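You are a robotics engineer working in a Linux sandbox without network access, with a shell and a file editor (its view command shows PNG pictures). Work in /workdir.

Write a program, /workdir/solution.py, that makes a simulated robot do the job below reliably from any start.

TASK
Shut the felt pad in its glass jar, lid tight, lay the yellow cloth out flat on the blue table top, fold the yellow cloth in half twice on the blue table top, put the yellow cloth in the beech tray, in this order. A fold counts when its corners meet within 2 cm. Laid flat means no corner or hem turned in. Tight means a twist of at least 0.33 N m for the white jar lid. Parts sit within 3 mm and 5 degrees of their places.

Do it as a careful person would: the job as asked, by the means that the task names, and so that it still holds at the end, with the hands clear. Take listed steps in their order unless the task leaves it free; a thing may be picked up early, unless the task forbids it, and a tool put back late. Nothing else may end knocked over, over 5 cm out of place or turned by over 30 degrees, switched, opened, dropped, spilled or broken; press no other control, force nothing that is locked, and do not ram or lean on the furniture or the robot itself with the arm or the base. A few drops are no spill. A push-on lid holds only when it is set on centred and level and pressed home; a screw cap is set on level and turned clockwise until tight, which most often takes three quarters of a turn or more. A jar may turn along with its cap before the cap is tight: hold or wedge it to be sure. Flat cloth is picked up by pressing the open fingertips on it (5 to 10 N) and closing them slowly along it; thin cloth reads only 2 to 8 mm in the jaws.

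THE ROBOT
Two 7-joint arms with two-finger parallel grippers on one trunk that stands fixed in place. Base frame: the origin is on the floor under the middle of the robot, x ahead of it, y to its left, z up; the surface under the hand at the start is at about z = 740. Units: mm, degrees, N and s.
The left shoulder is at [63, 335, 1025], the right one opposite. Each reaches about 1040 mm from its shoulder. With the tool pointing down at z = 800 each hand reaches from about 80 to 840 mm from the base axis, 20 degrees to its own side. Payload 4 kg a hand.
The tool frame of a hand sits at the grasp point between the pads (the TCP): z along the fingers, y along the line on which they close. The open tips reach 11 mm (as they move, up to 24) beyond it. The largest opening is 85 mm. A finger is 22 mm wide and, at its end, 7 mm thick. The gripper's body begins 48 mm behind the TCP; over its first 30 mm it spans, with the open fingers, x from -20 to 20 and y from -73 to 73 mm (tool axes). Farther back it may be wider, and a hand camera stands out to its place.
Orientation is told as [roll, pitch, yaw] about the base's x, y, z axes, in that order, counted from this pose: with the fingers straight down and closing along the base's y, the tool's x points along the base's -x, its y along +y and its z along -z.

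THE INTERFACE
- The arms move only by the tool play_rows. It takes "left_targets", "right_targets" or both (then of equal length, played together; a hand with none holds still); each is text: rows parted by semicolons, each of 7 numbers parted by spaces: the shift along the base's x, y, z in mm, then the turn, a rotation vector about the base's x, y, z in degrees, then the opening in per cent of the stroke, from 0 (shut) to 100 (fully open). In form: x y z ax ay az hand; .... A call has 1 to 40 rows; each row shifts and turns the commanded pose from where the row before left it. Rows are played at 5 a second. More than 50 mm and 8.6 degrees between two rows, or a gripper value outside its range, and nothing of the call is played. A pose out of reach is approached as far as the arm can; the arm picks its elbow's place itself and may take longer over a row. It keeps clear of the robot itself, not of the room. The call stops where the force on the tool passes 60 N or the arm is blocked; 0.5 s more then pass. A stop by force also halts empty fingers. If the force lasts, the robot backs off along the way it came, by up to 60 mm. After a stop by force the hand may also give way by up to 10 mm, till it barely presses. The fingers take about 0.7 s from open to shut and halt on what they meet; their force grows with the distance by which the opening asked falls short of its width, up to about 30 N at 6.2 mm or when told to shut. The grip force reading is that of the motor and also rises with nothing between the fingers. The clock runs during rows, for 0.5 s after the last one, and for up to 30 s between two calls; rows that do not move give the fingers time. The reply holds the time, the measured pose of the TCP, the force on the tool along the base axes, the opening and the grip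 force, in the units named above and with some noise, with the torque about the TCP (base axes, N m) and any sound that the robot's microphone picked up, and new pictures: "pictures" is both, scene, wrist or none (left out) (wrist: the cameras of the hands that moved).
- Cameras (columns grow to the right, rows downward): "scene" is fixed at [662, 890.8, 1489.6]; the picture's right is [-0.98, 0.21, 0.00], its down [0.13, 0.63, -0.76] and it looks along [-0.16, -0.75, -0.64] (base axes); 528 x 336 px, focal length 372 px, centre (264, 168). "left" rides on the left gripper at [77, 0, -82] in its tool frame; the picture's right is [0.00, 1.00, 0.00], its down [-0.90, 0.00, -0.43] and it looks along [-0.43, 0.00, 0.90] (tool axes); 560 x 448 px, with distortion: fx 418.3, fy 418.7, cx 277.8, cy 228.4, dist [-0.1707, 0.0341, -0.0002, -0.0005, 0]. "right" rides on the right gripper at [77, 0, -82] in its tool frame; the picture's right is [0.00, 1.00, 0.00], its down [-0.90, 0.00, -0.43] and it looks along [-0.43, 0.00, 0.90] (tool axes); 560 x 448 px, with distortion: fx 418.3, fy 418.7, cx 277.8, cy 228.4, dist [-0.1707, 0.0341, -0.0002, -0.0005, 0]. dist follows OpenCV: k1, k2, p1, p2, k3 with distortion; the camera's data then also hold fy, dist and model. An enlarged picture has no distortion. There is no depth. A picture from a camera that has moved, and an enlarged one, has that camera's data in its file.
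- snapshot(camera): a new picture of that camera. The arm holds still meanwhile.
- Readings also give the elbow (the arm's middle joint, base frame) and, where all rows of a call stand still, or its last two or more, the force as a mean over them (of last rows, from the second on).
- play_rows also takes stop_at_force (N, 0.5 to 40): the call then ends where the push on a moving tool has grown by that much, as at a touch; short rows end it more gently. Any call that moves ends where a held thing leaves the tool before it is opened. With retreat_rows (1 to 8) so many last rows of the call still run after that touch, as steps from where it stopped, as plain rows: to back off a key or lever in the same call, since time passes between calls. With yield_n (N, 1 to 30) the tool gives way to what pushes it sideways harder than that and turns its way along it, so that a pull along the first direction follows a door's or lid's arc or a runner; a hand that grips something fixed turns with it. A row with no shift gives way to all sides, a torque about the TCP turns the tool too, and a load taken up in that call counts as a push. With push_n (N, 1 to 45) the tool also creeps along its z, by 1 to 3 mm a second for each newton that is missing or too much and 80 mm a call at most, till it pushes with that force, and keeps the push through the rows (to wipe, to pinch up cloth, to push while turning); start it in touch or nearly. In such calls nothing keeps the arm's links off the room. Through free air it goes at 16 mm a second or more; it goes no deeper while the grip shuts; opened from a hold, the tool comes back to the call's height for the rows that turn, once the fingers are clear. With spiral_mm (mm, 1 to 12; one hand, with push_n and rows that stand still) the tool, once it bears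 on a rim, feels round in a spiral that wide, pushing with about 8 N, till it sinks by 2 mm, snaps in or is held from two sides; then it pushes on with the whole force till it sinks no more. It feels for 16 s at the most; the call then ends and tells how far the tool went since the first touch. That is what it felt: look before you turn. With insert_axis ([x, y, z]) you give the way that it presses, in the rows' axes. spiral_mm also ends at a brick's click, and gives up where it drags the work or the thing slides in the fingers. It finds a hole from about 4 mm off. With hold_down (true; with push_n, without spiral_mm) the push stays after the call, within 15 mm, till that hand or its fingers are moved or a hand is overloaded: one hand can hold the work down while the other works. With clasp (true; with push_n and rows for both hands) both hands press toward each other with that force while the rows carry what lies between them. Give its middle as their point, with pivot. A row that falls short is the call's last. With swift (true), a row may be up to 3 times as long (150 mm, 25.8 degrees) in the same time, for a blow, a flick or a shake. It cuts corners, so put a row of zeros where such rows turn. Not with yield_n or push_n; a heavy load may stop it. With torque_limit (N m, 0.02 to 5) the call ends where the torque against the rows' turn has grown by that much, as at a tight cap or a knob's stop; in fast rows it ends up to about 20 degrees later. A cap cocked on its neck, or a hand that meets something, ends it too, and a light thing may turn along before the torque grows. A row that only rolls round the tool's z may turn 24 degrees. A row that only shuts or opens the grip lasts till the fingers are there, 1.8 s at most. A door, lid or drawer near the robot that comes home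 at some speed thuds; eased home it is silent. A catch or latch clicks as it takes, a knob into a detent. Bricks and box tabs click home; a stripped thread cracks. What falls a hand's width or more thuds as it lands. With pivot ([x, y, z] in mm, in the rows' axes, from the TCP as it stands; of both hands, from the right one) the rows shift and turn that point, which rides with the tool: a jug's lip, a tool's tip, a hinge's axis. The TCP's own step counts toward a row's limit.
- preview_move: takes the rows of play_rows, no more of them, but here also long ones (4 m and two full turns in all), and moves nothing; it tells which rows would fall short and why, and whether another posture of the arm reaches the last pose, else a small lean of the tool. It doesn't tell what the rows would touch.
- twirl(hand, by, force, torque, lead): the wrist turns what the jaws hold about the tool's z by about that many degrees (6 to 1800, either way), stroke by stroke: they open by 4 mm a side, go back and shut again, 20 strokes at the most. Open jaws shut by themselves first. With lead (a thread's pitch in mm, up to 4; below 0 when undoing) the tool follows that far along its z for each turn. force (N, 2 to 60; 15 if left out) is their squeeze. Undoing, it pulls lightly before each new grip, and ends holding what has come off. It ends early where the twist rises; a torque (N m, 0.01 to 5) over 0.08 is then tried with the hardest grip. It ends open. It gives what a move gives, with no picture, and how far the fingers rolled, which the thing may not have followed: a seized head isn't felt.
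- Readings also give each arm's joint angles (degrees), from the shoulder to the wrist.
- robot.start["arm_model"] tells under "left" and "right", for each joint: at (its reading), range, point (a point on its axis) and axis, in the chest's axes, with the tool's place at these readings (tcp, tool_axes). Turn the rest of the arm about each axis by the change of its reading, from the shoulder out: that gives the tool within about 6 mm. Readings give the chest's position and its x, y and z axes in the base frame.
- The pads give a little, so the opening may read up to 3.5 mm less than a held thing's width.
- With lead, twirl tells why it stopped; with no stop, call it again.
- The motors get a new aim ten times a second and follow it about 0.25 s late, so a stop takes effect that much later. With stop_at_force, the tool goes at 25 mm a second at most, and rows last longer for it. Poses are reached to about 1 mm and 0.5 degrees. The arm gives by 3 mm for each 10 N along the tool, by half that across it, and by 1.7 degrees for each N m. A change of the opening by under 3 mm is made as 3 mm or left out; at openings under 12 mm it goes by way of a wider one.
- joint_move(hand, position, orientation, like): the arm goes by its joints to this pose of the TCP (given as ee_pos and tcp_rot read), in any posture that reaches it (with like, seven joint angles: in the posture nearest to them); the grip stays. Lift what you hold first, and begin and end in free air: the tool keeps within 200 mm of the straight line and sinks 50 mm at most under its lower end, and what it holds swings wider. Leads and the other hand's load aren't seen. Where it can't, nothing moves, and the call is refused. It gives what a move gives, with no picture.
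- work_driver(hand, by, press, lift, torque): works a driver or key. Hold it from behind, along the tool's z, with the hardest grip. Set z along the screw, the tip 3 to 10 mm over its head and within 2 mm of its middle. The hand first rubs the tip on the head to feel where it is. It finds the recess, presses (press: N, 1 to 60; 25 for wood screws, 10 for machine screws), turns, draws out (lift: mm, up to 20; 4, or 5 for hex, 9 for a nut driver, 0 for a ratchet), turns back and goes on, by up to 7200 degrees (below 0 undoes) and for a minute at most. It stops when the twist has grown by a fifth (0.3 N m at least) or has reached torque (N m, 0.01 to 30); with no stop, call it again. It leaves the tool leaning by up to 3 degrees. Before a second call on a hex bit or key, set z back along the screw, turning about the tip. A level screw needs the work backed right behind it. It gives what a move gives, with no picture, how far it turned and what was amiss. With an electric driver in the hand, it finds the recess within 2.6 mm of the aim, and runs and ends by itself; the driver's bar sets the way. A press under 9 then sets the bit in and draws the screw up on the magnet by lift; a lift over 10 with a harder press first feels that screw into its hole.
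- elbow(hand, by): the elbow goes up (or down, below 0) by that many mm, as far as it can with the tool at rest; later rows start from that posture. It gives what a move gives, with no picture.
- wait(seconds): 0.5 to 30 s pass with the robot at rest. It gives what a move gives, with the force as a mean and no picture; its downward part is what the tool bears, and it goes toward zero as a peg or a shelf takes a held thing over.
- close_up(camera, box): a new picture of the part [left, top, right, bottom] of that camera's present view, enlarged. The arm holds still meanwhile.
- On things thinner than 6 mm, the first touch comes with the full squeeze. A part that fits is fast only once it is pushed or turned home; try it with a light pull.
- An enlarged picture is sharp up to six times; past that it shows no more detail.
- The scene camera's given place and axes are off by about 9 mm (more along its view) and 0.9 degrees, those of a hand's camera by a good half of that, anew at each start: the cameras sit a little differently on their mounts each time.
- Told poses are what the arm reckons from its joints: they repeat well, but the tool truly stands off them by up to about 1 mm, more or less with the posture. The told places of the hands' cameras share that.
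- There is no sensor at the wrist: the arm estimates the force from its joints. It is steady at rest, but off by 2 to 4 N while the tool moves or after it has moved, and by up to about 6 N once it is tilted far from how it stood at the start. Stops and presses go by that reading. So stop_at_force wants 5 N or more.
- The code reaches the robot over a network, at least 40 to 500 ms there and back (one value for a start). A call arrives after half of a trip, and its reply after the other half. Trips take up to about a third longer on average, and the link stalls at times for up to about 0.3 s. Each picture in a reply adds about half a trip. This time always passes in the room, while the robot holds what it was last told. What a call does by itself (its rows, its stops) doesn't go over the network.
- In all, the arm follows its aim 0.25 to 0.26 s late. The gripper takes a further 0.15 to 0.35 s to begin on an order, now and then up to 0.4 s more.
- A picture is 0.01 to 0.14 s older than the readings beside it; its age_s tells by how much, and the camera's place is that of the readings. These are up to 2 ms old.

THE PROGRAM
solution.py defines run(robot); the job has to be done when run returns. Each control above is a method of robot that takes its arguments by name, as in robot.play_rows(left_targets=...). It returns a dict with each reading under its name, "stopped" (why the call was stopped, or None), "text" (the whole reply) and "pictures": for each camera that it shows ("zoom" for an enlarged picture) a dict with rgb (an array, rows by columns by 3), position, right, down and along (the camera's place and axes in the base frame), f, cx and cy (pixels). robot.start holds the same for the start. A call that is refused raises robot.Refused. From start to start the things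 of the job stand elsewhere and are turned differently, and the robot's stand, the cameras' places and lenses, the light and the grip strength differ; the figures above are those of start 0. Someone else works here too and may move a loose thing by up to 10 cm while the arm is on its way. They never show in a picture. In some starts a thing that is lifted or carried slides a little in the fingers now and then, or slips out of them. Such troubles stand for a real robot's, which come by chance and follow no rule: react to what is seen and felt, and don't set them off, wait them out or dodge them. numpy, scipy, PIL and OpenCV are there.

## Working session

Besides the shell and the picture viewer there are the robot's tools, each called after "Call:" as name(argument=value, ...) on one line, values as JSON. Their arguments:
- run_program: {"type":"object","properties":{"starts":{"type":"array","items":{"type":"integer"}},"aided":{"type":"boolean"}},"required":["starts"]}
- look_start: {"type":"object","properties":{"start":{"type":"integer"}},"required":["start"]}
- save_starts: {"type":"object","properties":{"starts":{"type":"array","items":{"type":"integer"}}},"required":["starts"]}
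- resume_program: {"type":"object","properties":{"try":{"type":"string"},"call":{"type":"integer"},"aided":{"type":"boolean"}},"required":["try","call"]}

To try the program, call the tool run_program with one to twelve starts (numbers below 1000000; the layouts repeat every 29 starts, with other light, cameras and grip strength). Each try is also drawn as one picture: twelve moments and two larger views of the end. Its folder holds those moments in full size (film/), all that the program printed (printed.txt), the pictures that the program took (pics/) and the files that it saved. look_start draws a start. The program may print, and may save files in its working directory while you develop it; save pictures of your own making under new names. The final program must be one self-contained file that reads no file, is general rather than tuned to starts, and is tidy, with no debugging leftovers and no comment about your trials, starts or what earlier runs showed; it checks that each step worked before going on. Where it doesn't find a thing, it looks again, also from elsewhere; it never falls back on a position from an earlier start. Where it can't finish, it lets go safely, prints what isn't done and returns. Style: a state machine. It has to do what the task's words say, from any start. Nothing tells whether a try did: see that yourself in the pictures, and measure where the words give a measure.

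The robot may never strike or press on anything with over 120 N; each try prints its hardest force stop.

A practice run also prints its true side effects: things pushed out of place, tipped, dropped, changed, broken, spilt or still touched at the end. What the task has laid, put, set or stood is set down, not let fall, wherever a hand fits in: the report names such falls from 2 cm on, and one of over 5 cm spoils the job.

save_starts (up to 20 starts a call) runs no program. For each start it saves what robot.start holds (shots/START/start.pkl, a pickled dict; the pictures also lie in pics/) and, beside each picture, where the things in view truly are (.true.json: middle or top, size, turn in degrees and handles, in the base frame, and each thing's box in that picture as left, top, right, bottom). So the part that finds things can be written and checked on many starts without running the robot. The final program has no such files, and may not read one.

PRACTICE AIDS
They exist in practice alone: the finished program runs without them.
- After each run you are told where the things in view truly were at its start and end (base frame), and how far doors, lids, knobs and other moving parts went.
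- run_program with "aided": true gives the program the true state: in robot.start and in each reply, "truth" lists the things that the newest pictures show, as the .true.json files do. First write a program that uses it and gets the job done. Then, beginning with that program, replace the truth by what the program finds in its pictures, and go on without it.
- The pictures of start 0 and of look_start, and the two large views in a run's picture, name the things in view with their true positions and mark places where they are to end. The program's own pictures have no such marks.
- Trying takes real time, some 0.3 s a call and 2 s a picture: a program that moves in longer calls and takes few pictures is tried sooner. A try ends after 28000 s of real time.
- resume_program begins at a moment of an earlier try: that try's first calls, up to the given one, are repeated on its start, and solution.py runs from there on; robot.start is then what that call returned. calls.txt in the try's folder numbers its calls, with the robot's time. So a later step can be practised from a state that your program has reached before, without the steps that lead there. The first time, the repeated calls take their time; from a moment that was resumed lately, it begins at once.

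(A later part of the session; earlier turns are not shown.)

View /workdir/out/m.png

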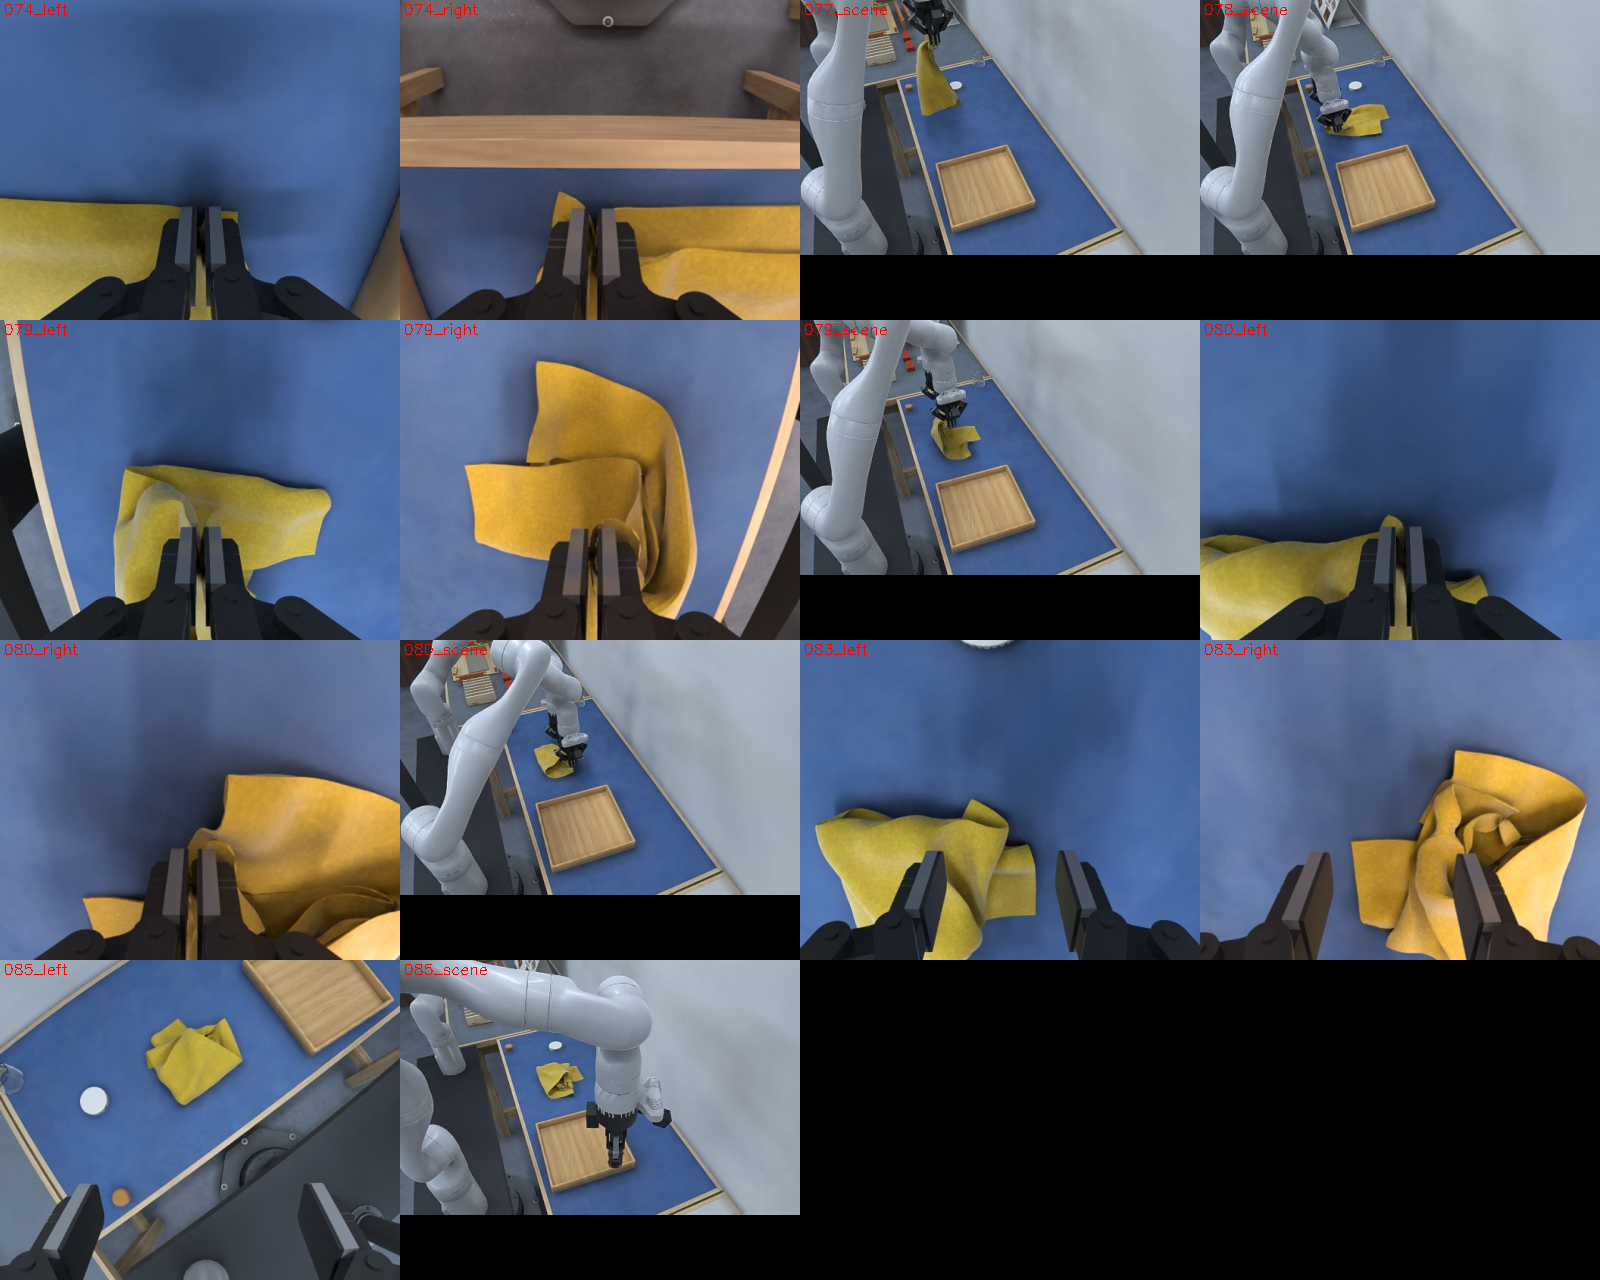

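```bash
cd /workdir; ls; ls src tools runs; cat src/a_base.py
```

```text
__pycache__
exp.py
lib0.py
lib1.py
out
pics
runs
shots
solution.py
src
start0
tools
runs:
003_start0
004_start0
005_start0
005_start1
005_start14
005_start19
005_start2
005_start20
005_start21
005_start25
005_start26
005_start27
005_start6
005_start7
006_start14
007_start0
008_start0
008_start17
009_start17
010_start2
011_start14
012_start14
013_start14
014_start0
014_start1
014_start14
014_start19
014_start2
014_start20
014_start21
014_start26
014_start28
014_start5
014_start6
014_start7
015_start123
015_start152
015_start181
015_start210
015_start239
015_start268
015_start297
015_start326
015_start36
015_start65
015_start7
015_start94
016_start239
017_start239

src:
a_base.py
dev.py
exp1.py
exp2.py
exp3.py
explib.py

tools:
b.sh
col.py
fails.py
lay.py
layouts.json
lg.sh
looks.py
mont.py
pinches.py
side.py
tab.py
"""Shut the pad in its jar, lay the cloth flat, fold it twice and put it in the tray."""
import itertools
from dataclasses import dataclass, replace

import cv2
import numpy as np
from scipy import ndimage
from scipy.optimize import least_squares
from scipy.spatial.transform import Rotation

SIDES = ("left", "right")
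OTHER = {"left": "right", "right": "left"}
SHOULDER = {"left": np.array([63.0, 335.0, 1025.0]), "right": np.array([63.0, -335.0, 1025.0])}
UPPER_ARM, FOREARM, WRIST = 420.8, 314.3, 309.5
STROKE = 85.0
TOP = 740.0
UP = np.array([0.0, 0.0, 1.0])

# Balls (x, y, z, radius) in the tool frame that enclose a hand and its camera.
HAND = np.array([[0, 0, 8, 16], [0, 45, -55, 28], [0, -45, -55, 28], [0, 0, -125, 42], [-38, 0, -105, 24],
                 [80, 0, -100, 24], [55, 22, -155, 30], [55, -22, -155, 30], [0, 0, -220, 46],
                 [0, 0, -WRIST, 52]], float)
RADII = np.concatenate([HAND[:, 3], np.full(8, 50.0)])
STAND = (165.0, 900.0)  # the front and the top of the plate that the arms stand on


class Trouble(Exception):
    """A step did not work; the state machine decides how to go on."""


# ---------------------------------------------------------------- geometry

def norm(v):
    return float(np.linalg.norm(v))


def unit(v):
    return np.asarray(v, float) / max(norm(v), 1e-9)


def wrap(angle):
    return (angle + 180.0) % 360.0 - 180.0


def bearing(v):
    return float(np.degrees(np.arctan2(v[1], v[0])))


def ray(angle):
    return np.array([np.cos(np.radians(angle)), np.sin(np.radians(angle))])


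def left_of(v):
    return np.array([-v[1], v[0]])


def at(xy, z):
    return np.array([xy[0], xy[1], z], float)


def tip_length(gap):
    """How far the fingertips stand beyond the TCP at this opening."""
    return float(np.interp(gap, [0, 25, 40, 58, 72, 85], [24, 23.4, 22, 19, 15.5, 11]))


def leaning(lean):
    return cv2.Rodrigues(np.radians([lean[1], -lean[0], 0.0]))[0]


@dataclass
class Pose:
    """TCP place, bearing of the camera side, and the way (degrees) that the fingers lean from straight down."""
    p: np.ndarray
    heading: float
    lean: np.ndarray = (0.0, 0.0)

    def __post_init__(self):
        self.p, self.lean = np.array(self.p, float), np.array(self.lean, float)

    @property
    def axes(self):
        c, s = ray(self.heading)
        return leaning(self.lean) @ np.array([[c, s, 0.0], [s, -c, 0.0], [0.0, 0.0, -1.0]])

    @staticmethod
    def of(p, axes):
        z = axes[:, 2]
        lean = np.degrees(np.arctan2(norm(z[:2]), -z[2])) * unit(z[:2])
        return Pose(p, bearing((leaning(lean).T @ axes)[:, 0]), lean)

    def shifted(self, d):
        return replace(self, p=self.p + d)

    def raised(self, dz):
        return self.shifted(UP * dz)


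def read_pose(reply, side):
    turn = Rotation.from_euler("xyz", reply[side + "_tcp_rot"], degrees=True).as_matrix()
    return Pose.of(reply[side + "_ee_pos"], turn @ np.diag([-1.0, 1.0, -1.0]))


def azimuth(side, p):
    return bearing(np.asarray(p)[:2] - SHOULDER[side][:2])


def turn_about(a, b, axis):
    return np.degrees(np.arctan2((np.cross(a, b) * axis).sum(-1), (a * b).sum(-1)))


def units(vectors):
    return vectors / np.maximum(np.linalg.norm(vectors, axis=-1, keepdims=True), 1e-9)


def postures(side, poses):
    """For each pose, with the elbow up: whether the arm reaches it, its joint angles, and balls that enclose it."""
    p, axes = np.array([pose.p for pose in poses]), np.array([pose.axes for pose in poses])
    span = p - WRIST * axes[:, :, 2] - SHOULDER[side]
    d = np.linalg.norm(span, axis=1, keepdims=True)
    along = np.clip((UPPER_ARM ** 2 - FOREARM ** 2 + d * d) / (2 * d), 0.0, UPPER_ARM)
    upper = span / d * along + units(UP - span * span[:, 2:] / d ** 2) * np.sqrt(UPPER_ARM ** 2 - along ** 2)
    fore = units(span - upper)
    hinge = units(np.cross(UP, span))
    bend = units(np.cross(fore, axes[:, :, 2]))
    bend[(bend * hinge).sum(1) < -0.3] *= -1.0
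    mirror = 1.0 if side == "left" else -1.0
    joints = np.column_stack([
        -mirror * np.degrees(np.arctan2(span[:, 1], span[:, 0])), turn_about(UP, upper, hinge), np.zeros(len(p)),
        turn_about(upper, fore, hinge), mirror * turn_about(hinge, bend, fore), turn_about(fore, axes[:, :, 2], bend),
        mirror * turn_about(-bend, axes[:, :, 1], axes[:, :, 2])])
    reached = (d[:, 0] > 255.0) & (d[:, 0] < 722.0) & (np.abs(joints[:, [0, 5, 6]]) < [125.0, 110.0, 160.0]).all(1)
    links = [SHOULDER[side] + upper * part for part in (0.4, 0.6, 0.8, 1.0)]
    links += [SHOULDER[side] + upper + (span - upper) * part for part in (0.2, 0.4, 0.6, 0.8)]
    centres = np.concatenate([p[:, None] + np.einsum("nij,kj->nki", axes, HAND[:, :3]), np.stack(links, 1)], 1)
    return reached, joints, centres


def arm_gaps(left, right):
    """The gap between the two arms, for each pairing of their balls."""
    apart = np.linalg.norm(left[:, None, :, None] - right[None, :, None, :], axis=-1)
    return (apart - RADII[:, None] - RADII[None, :]).min(axis=(2, 3))


@dataclass
class Table:
    """The blue top: u runs along it to the right, v away from the robot, where a wall stands behind it."""
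    centre: np.ndarray
    u: np.ndarray
    half: np.ndarray

    @property
    def v(self):
        return left_of(self.u)

    def point(self, u, v):
        return self.centre + u * self.u + v * self.v

    def local(self, xy):
        return (np.asarray(xy, float)[..., :2] - self.centre) @ np.array([self.u, self.v]).T

    def margin(self, xy):
        """How far inside of the top's edges the outermost of these points lies."""
        return float((self.half - np.abs(self.local(xy))).min())

    def possible(self, side, poses):
        """Those of the poses that the arm reaches, off the wall, the top and its own stand; with joints and balls."""
        if not poses:
            return []
        reached, joints, balls = postures(side, poses)
        off_wall = (self.local(balls)[:, :, 1] + RADII).max(1) < self.half[1]
        off_top = (balls[:, 1:, 2] - RADII[1:]).min(1) > TOP + 2.0
        off_stand = (np.maximum(balls[:, :, 0] - STAND[0], balls[:, :, 2] - STAND[1]) > RADII).all(1)
        return [(poses[i], joints[i], balls[i]) for i in np.flatnonzero(reached & off_wall & off_top & off_stand)]

    def first(self, side, poses):
        """The first possible one of the poses, or None."""
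        return next((found[0] for found in self.possible(side, poses)), None)

    def reach(self, side, p, heading):
        """The pose at p that leans least, or None."""
        toward = ray(azimuth(side, p))
        return self.first(side, [Pose(p, heading, toward * tilt) for tilt in sorted(range(-24, 61, 4), key=abs)])

    def pair(self, choices):
        """Of the poses on offer for each hand, the two that lean least and keep the arms apart; or None."""
        found = [self.possible(side, choices[side]) for side in SIDES]
        if not all(found):
            return None
        leans = [np.array([norm(item[0].lean) for item in items]) for items in found]
        gaps = arm_gaps(*(np.array([item[2] for item in items]) for items in found))
        cost = leans[0][:, None] + leans[1][None, :] + np.clip(40.0 - gaps, 0.0, None) + 1e6 * (gaps < 12.0)
        i, j = np.unravel_index(cost.argmin(), cost.shape)
        return None if cost[i, j] >= 1e6 else {"left": found[0][i][0], "right": found[1][j][0]}


# ---------------------------------------------------------------- motion

@dataclass
class Step:
    """A straight stretch of a hand's way. No pose: stand still. No gap: keep the grip."""
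    pose: Pose = None
    gap: float = None
    speed: float = 230.0
    rows: int = 1
    ramp: bool = False


class Arms:
    """Plays ways of one or both hands as rows, and keeps the newest readings."""

    def __init__(self, robot):
        self.robot = robot
        self.reply = robot.start
        self.asked = {side: STROKE for side in SIDES}

    def pose(self, side):
        return read_pose(self.reply, side)

    def gap(self, side):
        return self.reply[side + "_finger_gap"]

    def force(self, side):
        return np.array(self.reply[side + "_contact_force"], float)

    def call(self, control, **arguments):
        try:
            reply = getattr(self.robot, control)(**arguments)
        except self.robot.Refused as refusal:
            raise Trouble(f"{control} was refused: {refusal}")
        if "left_ee_pos" in reply:
            self.reply = reply
        return reply

    def play(self, ways, pictures="none", **options):
        """Plays lists of steps, side by side; returns why the robot stopped early, or None."""
        now = {side: self.pose(side) for side in ways}
        spin = {side: self._spin(side) for side in ways}
        rows = {side: [] for side in ways}
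        for steps in itertools.zip_longest(*ways.values(), fillvalue=Step()):
            plans = {}
            for side, step in zip(ways, steps):
                goal = step.pose or now[side]
                goal_spin = wrap(goal.heading - azimuth(side, goal.p)) if step.pose else spin[side]
                swing = wrap(azimuth(side, goal.p) - azimuth(side, now[side].p)) + goal_spin - spin[side]
                turn = np.hypot(swing, norm(goal.lean - now[side].lean))
                count = max(step.rows, norm(goal.p - now[side].p) / (step.speed / 5), turn / 7.6)
                plans[side] = (step, goal, swing, int(np.ceil(count - 1e-6)))
                spin[side] = goal_spin
            count = max(plan[3] for plan in plans.values())
            for side, (step, goal, swing, _) in plans.items():
                rows[side] += self._rows(side, now[side], goal, swing, step, count)
                now[side] = goal
        total = len(next(iter(rows.values())))
        for first in range(0, total, 40):
            texts = {side + "_targets": "; ".join(" ".join(f"{x:.3f}" for x in row) for row in rows[side][first:first + 40])
                     for side in ways}
            reply = self.call("play_rows", pictures=pictures if first + 40 >= total else "none", **texts, **options)
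            if reply["stopped"]:
                return reply["stopped"]
        return None

    def _spin(self, side):
        """The hand's heading from its arm's azimuth, counted on the side that the last joint stands on."""
        pose = self.pose(side)
        joint = self.reply[side + "_joint angles"][6] * (-1.0 if side == "left" else 1.0)
        return joint + wrap(pose.heading - azimuth(side, pose.p) - joint)

    def _rows(self, side, start, goal, swing, step, count):
        before, after = self.asked[side], self.asked[side] if step.gap is None else step.gap
        self.asked[side] = after
        rows, axes = [], start.axes
        for part in np.arange(1, count + 1) / count:
            turned = Pose(goal.p, start.heading + swing * part, start.lean + (goal.lean - start.lean) * part).axes
            gap = before + (after - before) * part if step.ramp else after
            rows.append([*(goal.p - start.p) / count, *Rotation.from_matrix(turned @ axes.T).as_rotvec(degrees=True),
                         np.clip(100.0 * gap / STROKE, 0.0, 100.0)])
            axes = turned
        return rows

    def go(self, ways, tolerance=6.0, **options):
        """Plays the ways through free air and makes sure that the hands got to their ends."""
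        stopped = self.play(ways, **options)
        goals = {side: [step for step in way if step.pose][-1:] for side, way in ways.items()}
        goals = {side: way for side, way in goals.items() if way}
        if not stopped and self._miss(goals) > tolerance:
            stopped = self.play(goals, **options)
        if stopped or self._miss(goals) > tolerance:
            raise Trouble(stopped or "a hand fell short of its aim")

    def _miss(self, goals):
        misses = [max(norm(way[0].pose.p - self.pose(side).p),
                      np.degrees(Rotation.from_matrix(way[0].pose.axes @ self.pose(side).axes.T).magnitude()))
                  for side, way in goals.items()]
        return max(misses, default=0.0)

    def swing(self, side, pose):
        """Goes to a pose in free air by the joints, ending with the elbow up."""
        angles = Rotation.from_matrix(pose.axes @ np.diag([-1.0, 1.0, -1.0])).as_euler("xyz", degrees=True)
        self.call("joint_move", hand=side, position=pose.p.round(1).tolist(), orientation=angles.round(2).tolist(),
                  like=postures(side, [pose])[1][0].round(1).tolist())


def rest_pose(side):
    """Where an arm waits, out to its own side."""
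    way = 25.0 if side == "left" else -25.0
    return Pose(at(SHOULDER[side][:2] + 390.0 * ray(way), 1060.0), way)
```

```bash
cd /workdir; cat src/dev.py src/explib.py src/exp3.py tools/b.sh; cat tools/layouts.json | head -c 3000
```

```text
# ================================================================ dev only
import os, time, json, pickle, sys, traceback
LOG = open('log.txt', 'w')
START = int(os.path.basename(os.getcwd()).split('start')[-1]) if 'start' in os.path.basename(os.getcwd()) else -1
np.set_printoptions(precision=1, suppress=True, linewidth=200)
def log(*a): print(*a, file=LOG, flush=True)
class Spy:
    def __init__(s, robot):
        s._r = robot; s.start = robot.start; s.Refused = robot.Refused; s.n = 0; s.truth = {}; s.t0 = time.time()
        s._see(robot.start)
    def _see(s, r):
        for x in r.get('truth') or []: s.truth[x['name']] = x
    def __getattr__(s, name):
        def f(**k):
            s.n += 1
            who = '<'.join([fr.name for fr in traceback.extract_stack()[::-1] if fr.name not in ('f', 'call', 'play', 'go', '<listcomp>', '<dictcomp>')][:2])
            opt = {a: b for a, b in k.items() if not a.endswith('_targets') and (a, b) != ('pictures', 'none')}
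            try: r = getattr(s._r, name)(**k)
            except s.Refused as e:
                log(f'[{s.n}] {name} {who} {opt} REFUSED {e}'); s.n -= 1; raise
            s._see(r)
            hands = [h for h in SIDES if h + '_targets' in k or k.get('hand') == h]
            n = max([k[h + '_targets'].count(';') + 1 for h in SIDES if h + '_targets' in k], default=0)
            o = f"[{s.n}] {r.get('clock')}s {name if name != 'play_rows' else str(n) + 'r'} {who} {opt if opt and name != 'joint_move' else ''}"
            if 'left_ee_pos' in r:
                for h in hands:
                    P = read_pose(r, h)
                    o += f" |{h[0]} {P.p} h{P.heading:.0f} l{P.lean.round().astype(int)} F{np.array(r[h+'_contact_force'])} Mz{r[h+'_moment'][2]} gap {r[h+'_finger_gap']}/{r[h+'_grasp_force']:.0f}"
            extra = [l for l in r['text'].split('\n') if l.strip() and not l.startswith(('left_', 'right_', 'clock', 'chest', 'taken')) and 'joints allow' not in l]
            if extra and name not in ('snapshot', 'close_up'): o += '\n      ! ' + ' | '.join(extra)[:260]
            log(o)
            return r
        return f
def true_table(spy):
    t = spy.truth['blue table top']; u = ray(t['yaw']); c = np.array(t['top'][:2])
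    if t['size'][0] < t['size'][1]: u = left_of(u)
    if left_of(u) @ c < 0: u = -u
    return Table(c, u, np.array([504., 235.]))
def tcloth(spy, tag=''):
    c = spy.truth['yellow cloth']; q = np.array(c['own_corners'])
    log('   CLOTH', tag, q.astype(int).tolist(), 'open', c['lies_open'], 'top', c['top_z'], 'sides', [int(norm(q[i] - q[i - 1])) for i in range(4)])
    return q, c['lies_open']
def guarded(f):
    def run(robot):
        try: f(Spy(robot))
        except Exception: log(traceback.format_exc()); print('EXC')
    return run
def look(A,T,side,xy,tag,height=600):
    a=azimuth(side,xy); cam=at(xy-ray(a)*170,TOP+height)
    P=[Pose(cam,a,ray(a)*t) for t in (32,38,44,50)]; P=T.first(side,[p.shifted(-p.axes@np.array([77,0,-82.])) for p in P])
    A.go({side:[Step(P,gap=85)]},pictures='both')
    return tcloth(A.robot,tag)
def touching(xy,heading,gap,z=TOP+1):
    out=[]
    for t in sorted(np.arange(-45,46,7.5),key=abs):
        P=Pose(at(xy,0),heading,ray(heading)*t); out.append(replace(P,p=at(xy,z+11*np.sin(np.radians(abs(t))))-P.axes[:,2]*tip_length(gap)))
    return out
def hovering(side,p,heading,away):
    r=ray(azimuth(side,p))
    return [Pose(p,heading,r*a-away*b) for a in (0,10,-12,20,30,40,50,60) for b in (0,12,24)]
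def held(T,mid,angle,sep,z,rel,gap=None):
    e=ray(angle); ch={}
    for s,k in(('left',-1),('right',1)):
        xy=mid+k*e*sep/2
        ch[s]=hovering(s,at(xy,z),angle+rel[s],k*e) if gap is None else touching(xy,angle+rel[s],gap,z)
    return T.pair(ch)
def pinch2(A,T,P,dirs,w,push=7):
    A.go({s:[Step(P[s].raised(90),gap=w),Step(P[s].raised(15))] for s in P})
    A.play({s:[Step(P[s].raised(4),speed=60)] for s in P},stop_at_force=8)
    A.play({s:[Step(rows=3)] for s in P},push_n=push)
    A.play({s:[Step(A.pose(s).shifted(at(dirs[s]*(w-14)/2,tip_length(14)-tip_length(w))),gap=14,rows=6,ramp=True),Step(gap=0,rows=2)] for s in P},push_n=push,pictures='wrist')
def release(A,T,outs,w,press,extra=0):
    A.play({s:[Step(rows=4)] for s in outs},push_n=press)
    A.play({s:[Step(A.pose(s).shifted(at(outs[s]*w/2,tip_length(w)-24)),gap=w,rows=6,ramp=True),Step(A.pose(s).shifted(at(outs[s]*(w/2+extra),tip_length(w)-24)),rows=2)] for s in outs},push_n=press)
    A.play({s:[Step(A.pose(s).raised(90))] for s in outs},pictures='wrist')
def park(A): A.play({'right':[Step(rest_pose('right'))],'left':[Step(A.pose('left').raised(100))]})
def table_of(robot):
    for k,v in json.load(open('/workdir/tools/layouts.json'))[str(START%29)].items(): robot.truth.setdefault(k,v)
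    return true_table(robot)
@guarded
def run(robot):
    A=Arms(robot); T=table_of(robot); w=50; uc=-130; zone=T.point(uc,-100); U=bearing(T.u)
    near=np.array([292.,-85+32]); far=np.array([450.,-88+32]); d=np.array([0,1.])
    best=None
    for xy in ({'left':near,'right':far},{'left':far,'right':near}):
        a0=bearing(xy['right']-xy['left']); sep=norm(near-far)
        for hl in (0,180):
            for hr in (0,180):
                P=T.pair({'left':touching(xy['left'],hl,w),'right':touching(xy['right'],hr,w)}); rel={'left':hl-a0,'right':hr-a0}
                if not P: continue
                path=[held(T,(near+far)/2*(1-a)+zone*a,a0+wrap(U-a0)*a,sep,1015+130*a,rel) for a in (0,.25,.5,.75,1)]
                if not all(path): continue
                c=sum(norm(p.lean) for q in path+[P] for p in q.values())
                log(a0,hl,hr,c)
                if best is None or c<best[0]: best=(c,P,path,rel,a0)
    c,P,path,rel,a0=best; log(P)
    A.go({s:[Step(P[s].raised(200))] for s in ['right']})
    pinch2(A,T,P,{s:d for s in SIDES},w)
    body=ray(bearing(d)+U-a0); sg=np.sign(body@T.v); log('body',body)
    def carry(*pts):
        Q=[(held(T,T.point(uc,v),U,sep,z,rel,0 if z<750 else None),sp) for v,z,sp in pts]; log([q[0] is not None for q in Q])
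        return {s:[Step(q[s],speed=sp) for q,sp in Q] for s in SIDES}
    A.play({s:[Step(A.pose(s).raised(60))]+[Step(q[s]) for q in path] for s in SIDES},pictures='scene')
    e0=57; L=372-e0
    if sg>0:
        A.play(carry((-250,1150,200),(-250,980,200),(-80,800,200),(-195+L,785,150)),pictures='scene'); q,_=tcloth(robot,'flipped'); v0=np.sort(T.local(q)[:,1])[:2].mean()
    else:
        A.play(carry((170,1130,200),(-160,790,150)),pictures='scene'); q,_=tcloth(robot,'flipped'); v0=np.sort(T.local(q)[:,1])[2:].mean()
    A.play(carry((v0+sg*L*.6,890,150),(v0+sg*L*.4,890,150)),pictures='both')
    A.play(carry((v0+sg*(e0+25),795,150),(v0+sg*e0,749,60)),pictures='both'); tcloth(robot,'folded, held')
    release(A,T,{s:-body for s in SIDES},w,4); park(A); q,_=look(A,T,'left',zone,'fold2')
#!/bin/bash
# build: b.sh file...
cd /workdir/src; cat "$@" > ../solution.py; cd ..; python -m py_compile solution.py && python -m pyflakes solution.py 2>/dev/null | grep -v "imported but\|redefinition" | head; date
{"0": {"beech tray": {"name": "beech tray", "centre": [573.0, -310.0, 757.0], "size": [250.0, 260.0, 35.0], "yaw": -62.0, "tilt": 0, "foot_top_z": [740.0, 775.0], "box": [179, 92, 273, 149]}, "blue table top": {"name": "blue table top", "top": [600.0, 10.0, 740.0], "size": [1008.0, 470.0], "yaw": 90.0}}, "1": {"blue table top": {"name": "blue table top", "top": [650.0, -90.0, 740.0], "size": [1008.0, 470.0], "yaw": 90.0}, "beech tray": {"name": "beech tray", "centre": [565.0, -375.0, 757.0], "size": [250.0, 260.0, 35.0], "yaw": -89.0, "tilt": 0, "foot_top_z": [740.0, 775.0], "box": [215, 183, 299, 261]}}, "2": {"blue table top": {"name": "blue table top", "top": [700.0, -90.0, 740.0], "size": [1008.0, 470.0], "yaw": 90.0}, "beech tray": {"name": "beech tray", "centre": [753.0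, -402.0, 757.0], "size": [250.0, 260.0, 35.0], "yaw": -69.0, "tilt": 0, "foot_top_z": [740.0, 775.0], "box": [218, 184, 350, 293]}}, "3": {"blue table top": {"name": "blue table top", "top": [700.0, -140.0, 740.0], "size": [1008.0, 470.0], "yaw": 90.0}}, "4": {"beech tray": {"name": "beech tray", "centre": [343.0, -748.0, 757.0], "size": [250.0, 260.0, 35.0], "yaw": -141.0, "tilt": 0, "foot_top_z": [740.0, 775.0], "box": [304, 208, 388, 280]}}, "5": {"blue table top": {"name": "blue table top", "top": [600.0, 10.0, 740.0], "size": [1008.0, 470.0], "yaw": 90.0}, "beech tray": {"name": "beech tray", "centre": [596.0, -304.0, 757.0], "size": [250.0, 260.0, 35.0], "yaw": -117.0, "tilt": 0, "foot_top_z": [740.0, 775.0], "box": [225, 172, 336, 274]}}, "6": {"blue table top": {"name": "blue table top", "top": [650.0, -140.0, 740.0], "size": [1008.0, 470.0], "yaw": 90.0}, "beech tray": {"name": "beech tray", "centre": [630.0, -443.0, 757.0], "size": [250.0, 260.0, 35.0], "yaw": -77.0, "tilt": 0, "foot_top_z": [740.0, 775.0], "box": [143, 85, 241, 147]}}, "7": {"blue table top": {"name": "blue table top", "top": [500.0, -40.0, 740.0], "size": [1008.0, 470.0], "yaw": 90.0}, "beech tray": {"name": "beech tray", "centre": [421.0, -255.0, 757.0], "size": [250.0, 260.0, 35.0], "yaw": -93.0, "tilt": 0, "foot_top_z": [740.0, 775.0], "box": [218, 176, 292, 228]}}, "8": {"blue table top": {"name": "blue table top", "top": [650.0, -40.0, 740.0], "size": [1008.0, 470.0], "yaw": 90.0}, "beech tray": {"name": "beech tray", "centre": [702.0, -265.0, 757.0], "size": [250.0, 260.0, 35.0], "yaw": -65.0, "tilt": 0, "foot_top_z": [740.0, 775.0], "box": [145, 104, 243, 165]}}, "9": {"beech tray": {"name": "beech tray", "centre": [582.0, -290.0, 757.0], "size": [250.0, 260.0, 35.0], "yaw": -109.0, "tilt":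 0, "foot_top_z": [740.0, 775.0], "box": [236, 193, 345, 290]}}, "10": {"blue table top": {"name": "blue table top", "top": [559.0, 502.0, 740.0], "size": [1008.0, 470.0], "yaw": 135.0}}, "11": {"blue table top": {"name": "blue table top", "top": [431.0, -559.0, 740.0], "size": [1008.0, 470.0], "yaw": 45.0}, "beech tray": {"name": "beech tray", "centre": [186.0, -709.0, 757.0], "size": [250.0, 260.0, 35.
```

```bash
cd /workdir; cat tools/looks.py tools/mont.py; ls runs/014_start0 runs/014_start0/pics | head -80; grep CLOTH runs/014_start*/log.txt | cut -c1-170 | head -80
```

```text
import sys,glob,os,subprocess
run=sys.argv[1]; n=int(sys.argv[2]); fs=[]
for s in sys.argv[3:]:
    L=[f for f in sorted(glob.glob(f'runs/{run}_start{s}/pics/*_left.png')) if os.path.exists(f.replace('_left','_scene')) and not os.path.exists(f.replace('_left','_right'))]
    L=L[:n]; fs+=L+[L[-1]]*(n-len(L))
subprocess.run(['python','tools/mont.py','out/m.png',str(n),str(1600//n)]+fs)
import sys, cv2, numpy as np, os
# usage: mont.py out cols width files...
out,cols,w=sys.argv[1],int(sys.argv[2]),int(sys.argv[3]); ims=[]
for f in sys.argv[4:]:
    im=cv2.imread(f); h=int(w*0.8); s=min(w/im.shape[1],h/im.shape[0])
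    im=cv2.resize(im,None,fx=s,fy=s,interpolation=cv2.INTER_AREA if s<1 else cv2.INTER_CUBIC)
    c=np.zeros((h,w,3),np.uint8); c[:im.shape[0],:im.shape[1]]=im[:h,:w]
    cv2.putText(c,os.path.basename(f)[:-4],(3,14),0,0.5,(0,0,255),1); ims.append(c)
while len(ims)%cols: ims.append(ims[0]*0)
cv2.imwrite(out,np.vstack([np.hstack(ims[i:i+cols]) for i in range(0,len(ims),cols)]))
runs/014_start0:
calls.txt
film
film.png
log.txt
pics
printed.txt
solution.py

runs/014_start0/pics:
000_left.json
000_left.png
000_right.json
000_right.png
000_scene.json
000_scene.png
011_left.json
011_left.png
011_scene.json
011_scene.png
016_left.json
016_left.png
016_right.json
016_right.png
024_scene.json
024_scene.png
025_scene.json
025_scene.png
028_left.json
028_left.png
028_right.json
028_right.png
031_left.json
031_left.png
031_scene.json
031_scene.png
036_left.json
036_left.png
043_right.json
043_right.png
047_scene.json
047_scene.png
048_scene.json
048_scene.png
051_left.json
051_left.png
051_right.json
051_right.png
054_left.json
054_left.png
054_scene.json
054_scene.png
058_left.json
058_left.png
065_right.json
065_right.png
068_scene.json
068_scene.png
069_scene.json
069_scene.png
072_left.json
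072_left.png
072_right.json
072_right.png
075_left.json
075_left.png
075_scene.json
075_scene.png
079_left.json
079_left.png
079_right.json
079_right.png
083_scene.json
083_scene.png
084_scene.json
084_scene.png
087_left.json
087_left.png
087_right.json
087_right.png
runs/014_start0/log.txt:   CLOTH look0 [[574, 23, 741], [547, -93, 741], [671, 83, 741], [580, 193, 741]] open 0.27 top 806.0 sides [170, 119, 215, 142]
runs/014_start0/log.txt:   CLOTH look1 [[714, 220, 754], [693, 110, 741], [476, 229, 741], [454, 199, 741]] open 0.33 top 795.0 sides [261, 112, 247, 37]
runs/014_start0/log.txt:   CLOTH look2 [[667, -119, 759], [409, -107, 741], [645, -4, 742], [568, -6, 741]] open 0.32 top 792.0 sides [151, 258, 257, 77]
runs/014_start0/log.txt:   CLOTH look3 [[534, 143, 743], [472, 75, 741], [479, -38, 741], [564, -120, 741]] open 0.43 top 778.0 sides [264, 92, 113, 118]
runs/014_start0/log.txt:   CLOTH look4 [[533, 109, 743], [471, 66, 741], [468, -65, 741], [536, -149, 741]] open 0.43 top 773.0 sides [258, 75, 131, 108]
runs/014_start1/log.txt:   CLOTH look0 [[583, 0, 741], [535, -122, 741], [710, -72, 741], [641, 130, 741]] open 0.26 top 810.0 sides [142, 131, 182, 213]
runs/014_start1/log.txt:   CLOTH look1 [[733, -153, 741], [401, -217, 743], [470, 128, 742], [625, 136, 741]] open 0.76 top 768.0 sides [308, 338, 351, 155]
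runs/014_start1/log.txt:   CLOTH look2 [[478, -191, 743], [757, -153, 741], [575, 108, 741], [490, 148, 745]] open 0.67 top 782.0 sides [339, 281, 318, 94]
runs/014_start1/log.txt:   CLOTH look3 [[655, -81, 741], [464, -200, 741], [588, 136, 741], [507, 143, 770]] open 0.44 top 785.0 sides [270, 225, 358, 86]
runs/014_start1/log.txt:   CLOTH look4 [[784, 136, 741], [711, 127, 742], [536, 92, 795], [550, 140, 754]] open 0.31 top 795.0 sides [234, 73, 186, 64]
runs/014_start14/log.txt:   CLOTH look0 [[663, 40, 741], [612, -66, 741], [771, 5, 741], [724, 128, 741]] open 0.26 top 804.0 sides [107, 117, 174, 131]
runs/014_start14/log.txt:   CLOTH look1 [[755, 115, 741], [480, -96, 741], [574, 206, 743], [580, 207, 763]] open 0.48 top 788.0 sides [198, 346, 316, 20]
runs/014_start14/log.txt:   CLOTH look2 [[638, 188, 768], [749, 129, 745], [465, 242, 741], [625, 197, 756]] open 0.2 top 804.0 sides [19, 127, 305, 166]
runs/014_start14/log.txt:   CLOTH look3 [[449, 169, 747], [658, 223, 741], [780, 98, 741], [740, 200, 747]] open 0.34 top 775.0 sides [292, 215, 174, 109]
runs/014_start14/log.txt:   CLOTH look4 [[807, 195, 741], [606, 201, 744], [595, 168, 761], [713, 285, 760]] open 0.29 top 789.0 sides [131, 201, 38, 166]
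runs/014_start19/log.txt:   CLOTH look0 [[456, 57, 741], [386, -50, 741], [558, -9, 742], [563, 110, 741]] open 0.21 top 803.0 sides [119, 127, 176, 119]
runs/014_start19/log.txt:   CLOTH look1 [[546, 124, 741], [580, 148, 759], [301, 264, 741], [452, 239, 741]] open 0.27 top 792.0 sides [148, 45, 302, 153]
runs/014_start19/log.txt:   CLOTH look2 [[605, 202, 767], [642, 232, 764], [632, 203, 742], [652, 239, 741]] open 0.16 top 823.0 sides [65, 47, 37, 41]
runs/014_start19/log.txt:   CLOTH look3 [[573, -40, 741], [662, 27, 753], [699, 4, 741], [726, -91, 750]] open 0.19 top 824.0 sides [161, 112, 45, 99]
runs/014_start19/log.txt:   CLOTH look4 [[622, 195, 741], [637, 267, 750], [686, 306, 763], [735, 217, 747]] open 0.21 top 832.0 sides [115, 74, 63, 102]
runs/014_start2/log.txt:   CLOTH look0 [[686, 22, 741], [735, -98, 766], [781, -11, 741], [741, 164, 741]] open 0.25 top 802.0 sides [152, 132, 101, 179]
runs/014_start2/log.txt:   CLOTH look1 [[774, 119, 741], [607, 3, 741], [516, 86, 744], [742, 126, 742]] open 0.28 top 795.0 sides [32, 203, 123, 229]
runs/014_start2/log.txt:   CLOTH look2 [[748, 135, 741], [774, 52, 741], [742, 128, 742], [496, 139, 750]] open 0.32 top 786.0 sides [252, 86, 82, 246]
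runs/014_start2/log.txt:   CLOTH look3 [[502, 150, 748], [764, 184, 741], [501, 114, 742], [730, 19, 748]] open 0.31 top 800.0 sides [262, 264, 272, 247]
runs/014_start2/log.txt:   CLOTH look4 [[762, 57, 741], [462, 75, 750], [755, 112, 746], [862, 9, 757]] open 0.47 top 789.0 sides [112, 300, 295, 148]
runs/014_start20/log.txt:   CLOTH look0 [[545, 24, 741], [480, -81, 741], [653, -26, 742], [663, 129, 767]] open 0.22 top 802.0 sides [160, 123, 181, 157]
runs/014_start20/log.txt:   CLOTH look1 [[612, -5, 741], [302, -73, 741], [322, 197, 749], [411, 104, 741]] open 0.56 top 802.0 sides [228, 317, 270, 128]
runs/014_start20/log.txt:   CLOTH look2 [[479, 192, 742], [412, 103, 741], [391, 143, 749], [467, 194, 744]] open 0.18 top 793.0 sides [12, 111, 45, 91]
runs/014_start20/log.txt:   CLOTH look3 [[486, 185, 741], [408, 106, 744], [391, 144, 749], [460, 186, 743]] open 0.18 top 794.0 sides [26, 111, 41, 81]
runs/014_start20/log.txt:   CLOTH look4 [[489, 188, 741], [409, 107, 743], [390, 147, 754], [462, 188, 741]] open 0.18 top 795.0 sides [27, 113, 45, 83]
runs/014_start21/log.txt:   CLOTH look0 [[459, -1, 741], [409, -119, 741], [559, -28, 758], [570, 98, 741]] open 0.21 top 803.0 sides [148, 128, 176, 127]
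runs/014_start21/log.txt:   CLOTH look1 [[514, -74, 741], [250, 28, 677], [370, 207, 741], [372, 142, 741]] open 0.48 top 817.0 sides [258, 290, 224, 65]
runs/014_start21/log.txt:   CLOTH look2 [[474, 50, 741], [440, 196, 755], [427, 173, 749], [393, 158, 742]] open 0.21 top 796.0 sides [135, 150, 27, 37]
runs/014_start21/log.txt:   CLOTH look3 [[275, -85, 741], [532, -187, 753], [580, 44, 741], [606, -171, 768]] open 0.32 top 787.0 sides [343, 276, 236, 218]
runs/014_start21/log.txt:   CLOTH look4 [[563, -47, 751], [526, 55, 741], [337, 138, 741], [312, -123, 765]] open 0.51 top 779.0 sides [262, 108, 206, 263]
runs/014_start26/log.txt:   CLOTH look0 [[678, 10, 741], [589, -85, 741], [787, -66, 741], [830, 84, 741]] open 0.29 top 805.0 sides [169, 130, 198, 156]
runs/014_start26/log.txt:   CLOTH look1 [[748, -24, 741], [438, -178, 741], [475, 128, 746], [617, 160, 744]] open 0.66 top 778.0 sides [225, 346, 308, 145]
runs/014_start26/log.txt:   CLOTH look2 [[722, -21, 741], [415, -168, 747], [459, 144, 752], [605, 169, 743]] open 0.64 top 776.0 sides [223, 340, 315, 148]
runs/014_start26/log.txt:   CLOTH look3 [[620, 139, 753], [755, 54, 757], [682, 138, 741], [468, 88, 745]] open 0.31 top 779.0 sides [160, 159, 112, 219]
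runs/014_start26/log.txt:   CLOTH look4 [[623, 142, 746], [756, 54, 752], [693, 140, 741], [468, 89, 745]] open 0.31 top 778.0 sides [163, 159, 107, 230]
runs/014_start28/log.txt:   CLOTH look0 [[707, 96, 741], [670, -17, 741], [822, 68, 741], [805, 238, 741]] open 0.24 top 807.0 sides [172, 118, 174, 170]
runs/014_start28/log.txt:   CLOTH look1 [[784, -36, 741], [496, -106, 765], [631, -130, 744], [775, 58, 741]] open 0.31 top 787.0 sides [94, 297, 138, 236]
runs/014_start28/log.txt:   CLOTH look2 [[767, -29, 741], [495, -125, 760], [631, -148, 757], [760, 50, 741]] open 0.31 top 779.0 sides [79, 289, 137, 236]
runs/014_start28/log.txt:   CLOTH look3 [[750, -23, 741], [486, -138, 759], [635, -152, 757], [735, 51, 741]] open 0.3 top 779.0 sides [75, 288, 149, 226]
runs/014_start28/log.txt:   CLOTH look4 [[729, -8, 741], [487, -141, 761], [638, -152, 755], [703, 58, 741]] open 0.29 top 784.0 sides [70, 276, 151, 220]
runs/014_start5/log.txt:   CLOTH look0 [[628, 128, 741], [583, 28, 741], [718, 101, 741], [661, 272, 741]] open 0.19 top 822.0 sides [147, 109, 153, 180]
runs/014_start5/log.txt:   CLOTH look1 [[712, -96, 741], [377, -74, 741], [393, 139, 743], [713, 215, 757]] open 0.83 top 759.0 sides [311, 335, 213, 329]
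runs/014_start5/log.txt:   CLOTH look2 [[417, -64, 743], [637, -87, 752], [637, 124, 741], [405, 216, 772]] open 0.64 top 775.0 sides [281, 221, 211, 251]
runs/014_start5/log.txt:   CLOTH look3 [[601, -93, 741], [402, -104, 751], [704, -124, 741], [603, 44, 756]] open 0.41 top 782.0 sides [137, 199, 302, 196]
runs/014_start5/log.txt:   CLOTH look4 [[630, 129, 755], [574, 194, 741], [544, 210, 782], [561, 252, 741]] open 0.19 top 801.0 sides [141, 86, 53, 61]
runs/014_start6/log.txt:   CLOTH look0 [[690, -24, 741], [634, -136, 741], [815, -52, 742], [799, 54, 741]] open 0.26 top 809.0 sides [134, 125, 199, 107]
runs/014_start6/log.txt:   CLOTH look1 [[650, 60, 742], [719, 27, 741], [483, 71, 742], [525, 146, 745]] open 0.26 top 785.0 sides [151, 76, 240, 86]
runs/014_start6/log.txt:   CLOTH look2 [[732, 109, 746], [533, 58, 741], [747, 24, 745], [771, 30, 742]] open 0.36 top 773.0 sides [88, 205, 216, 24]
runs/014_start6/log.txt:   CLOTH look3 [[552, 117, 741], [814, 23, 741], [558, -51, 741], [509, 117, 741]] open 0.37 top 787.0 sides [43, 278, 266, 175]
runs/014_start6/log.txt:   CLOTH look4 [[756, 119, 741], [415, 91, 741], [461, -225, 741], [686, -217, 741]] open 0.79 top 771.0 sides [343, 342, 319, 225]
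runs/014_start7/log.txt:   CLOTH look0 [[457, 13, 741], [423, -101, 741], [555, -61, 741], [531, 160, 741]] open 0.27 top 823.0 sides [164, 118, 137, 222]
runs/014_start7/log.txt:   CLOTH look1 [[648, -101, 741], [298, -105, 741], [286, 219, 761], [624, 276, 742]] open 0.95 top 761.0 sides [377, 350, 324, 343]
runs/014_start7/log.txt:   CLOTH look2 [[318, -77, 748], [569, -88, 751], [573, 283, 741], [321, 257, 747]] open 0.85 top 774.0 sides [334, 251, 371, 253]
runs/014_start7/log.txt:   CLOTH look3 [[558, -103, 741], [297, -71, 743], [333, 277, 743], [540, 233, 741]] open 0.84 top 760.0 sides [336, 262, 349, 211]
runs/014_start7/log.txt:   CLOTH look4 [[275, -103, 775], [544, -118, 745], [422, 39, 743], [564, -18, 741]] open 0.29 top 780.0 sides [303, 271, 198, 153]
```

```bash
cd /workdir; python tools/looks.py 014 4 0 1 5 14 26; ls -la out/m.png; cat shots/0/*.json 2>/dev/null | head -c 1500; ls shots/0 shots/0/*
```

```text
-rw-r--r-- 1 agent agent 3367858 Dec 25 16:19 out/m.png
shots/0/start.pkl

shots/0:
pics
start.pkl

shots/0/pics:
000_left.json
000_left.png
000_left.true.json
000_right.json
000_right.png
000_right.true.json
000_scene.json
000_scene.png
000_scene.true.json
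```

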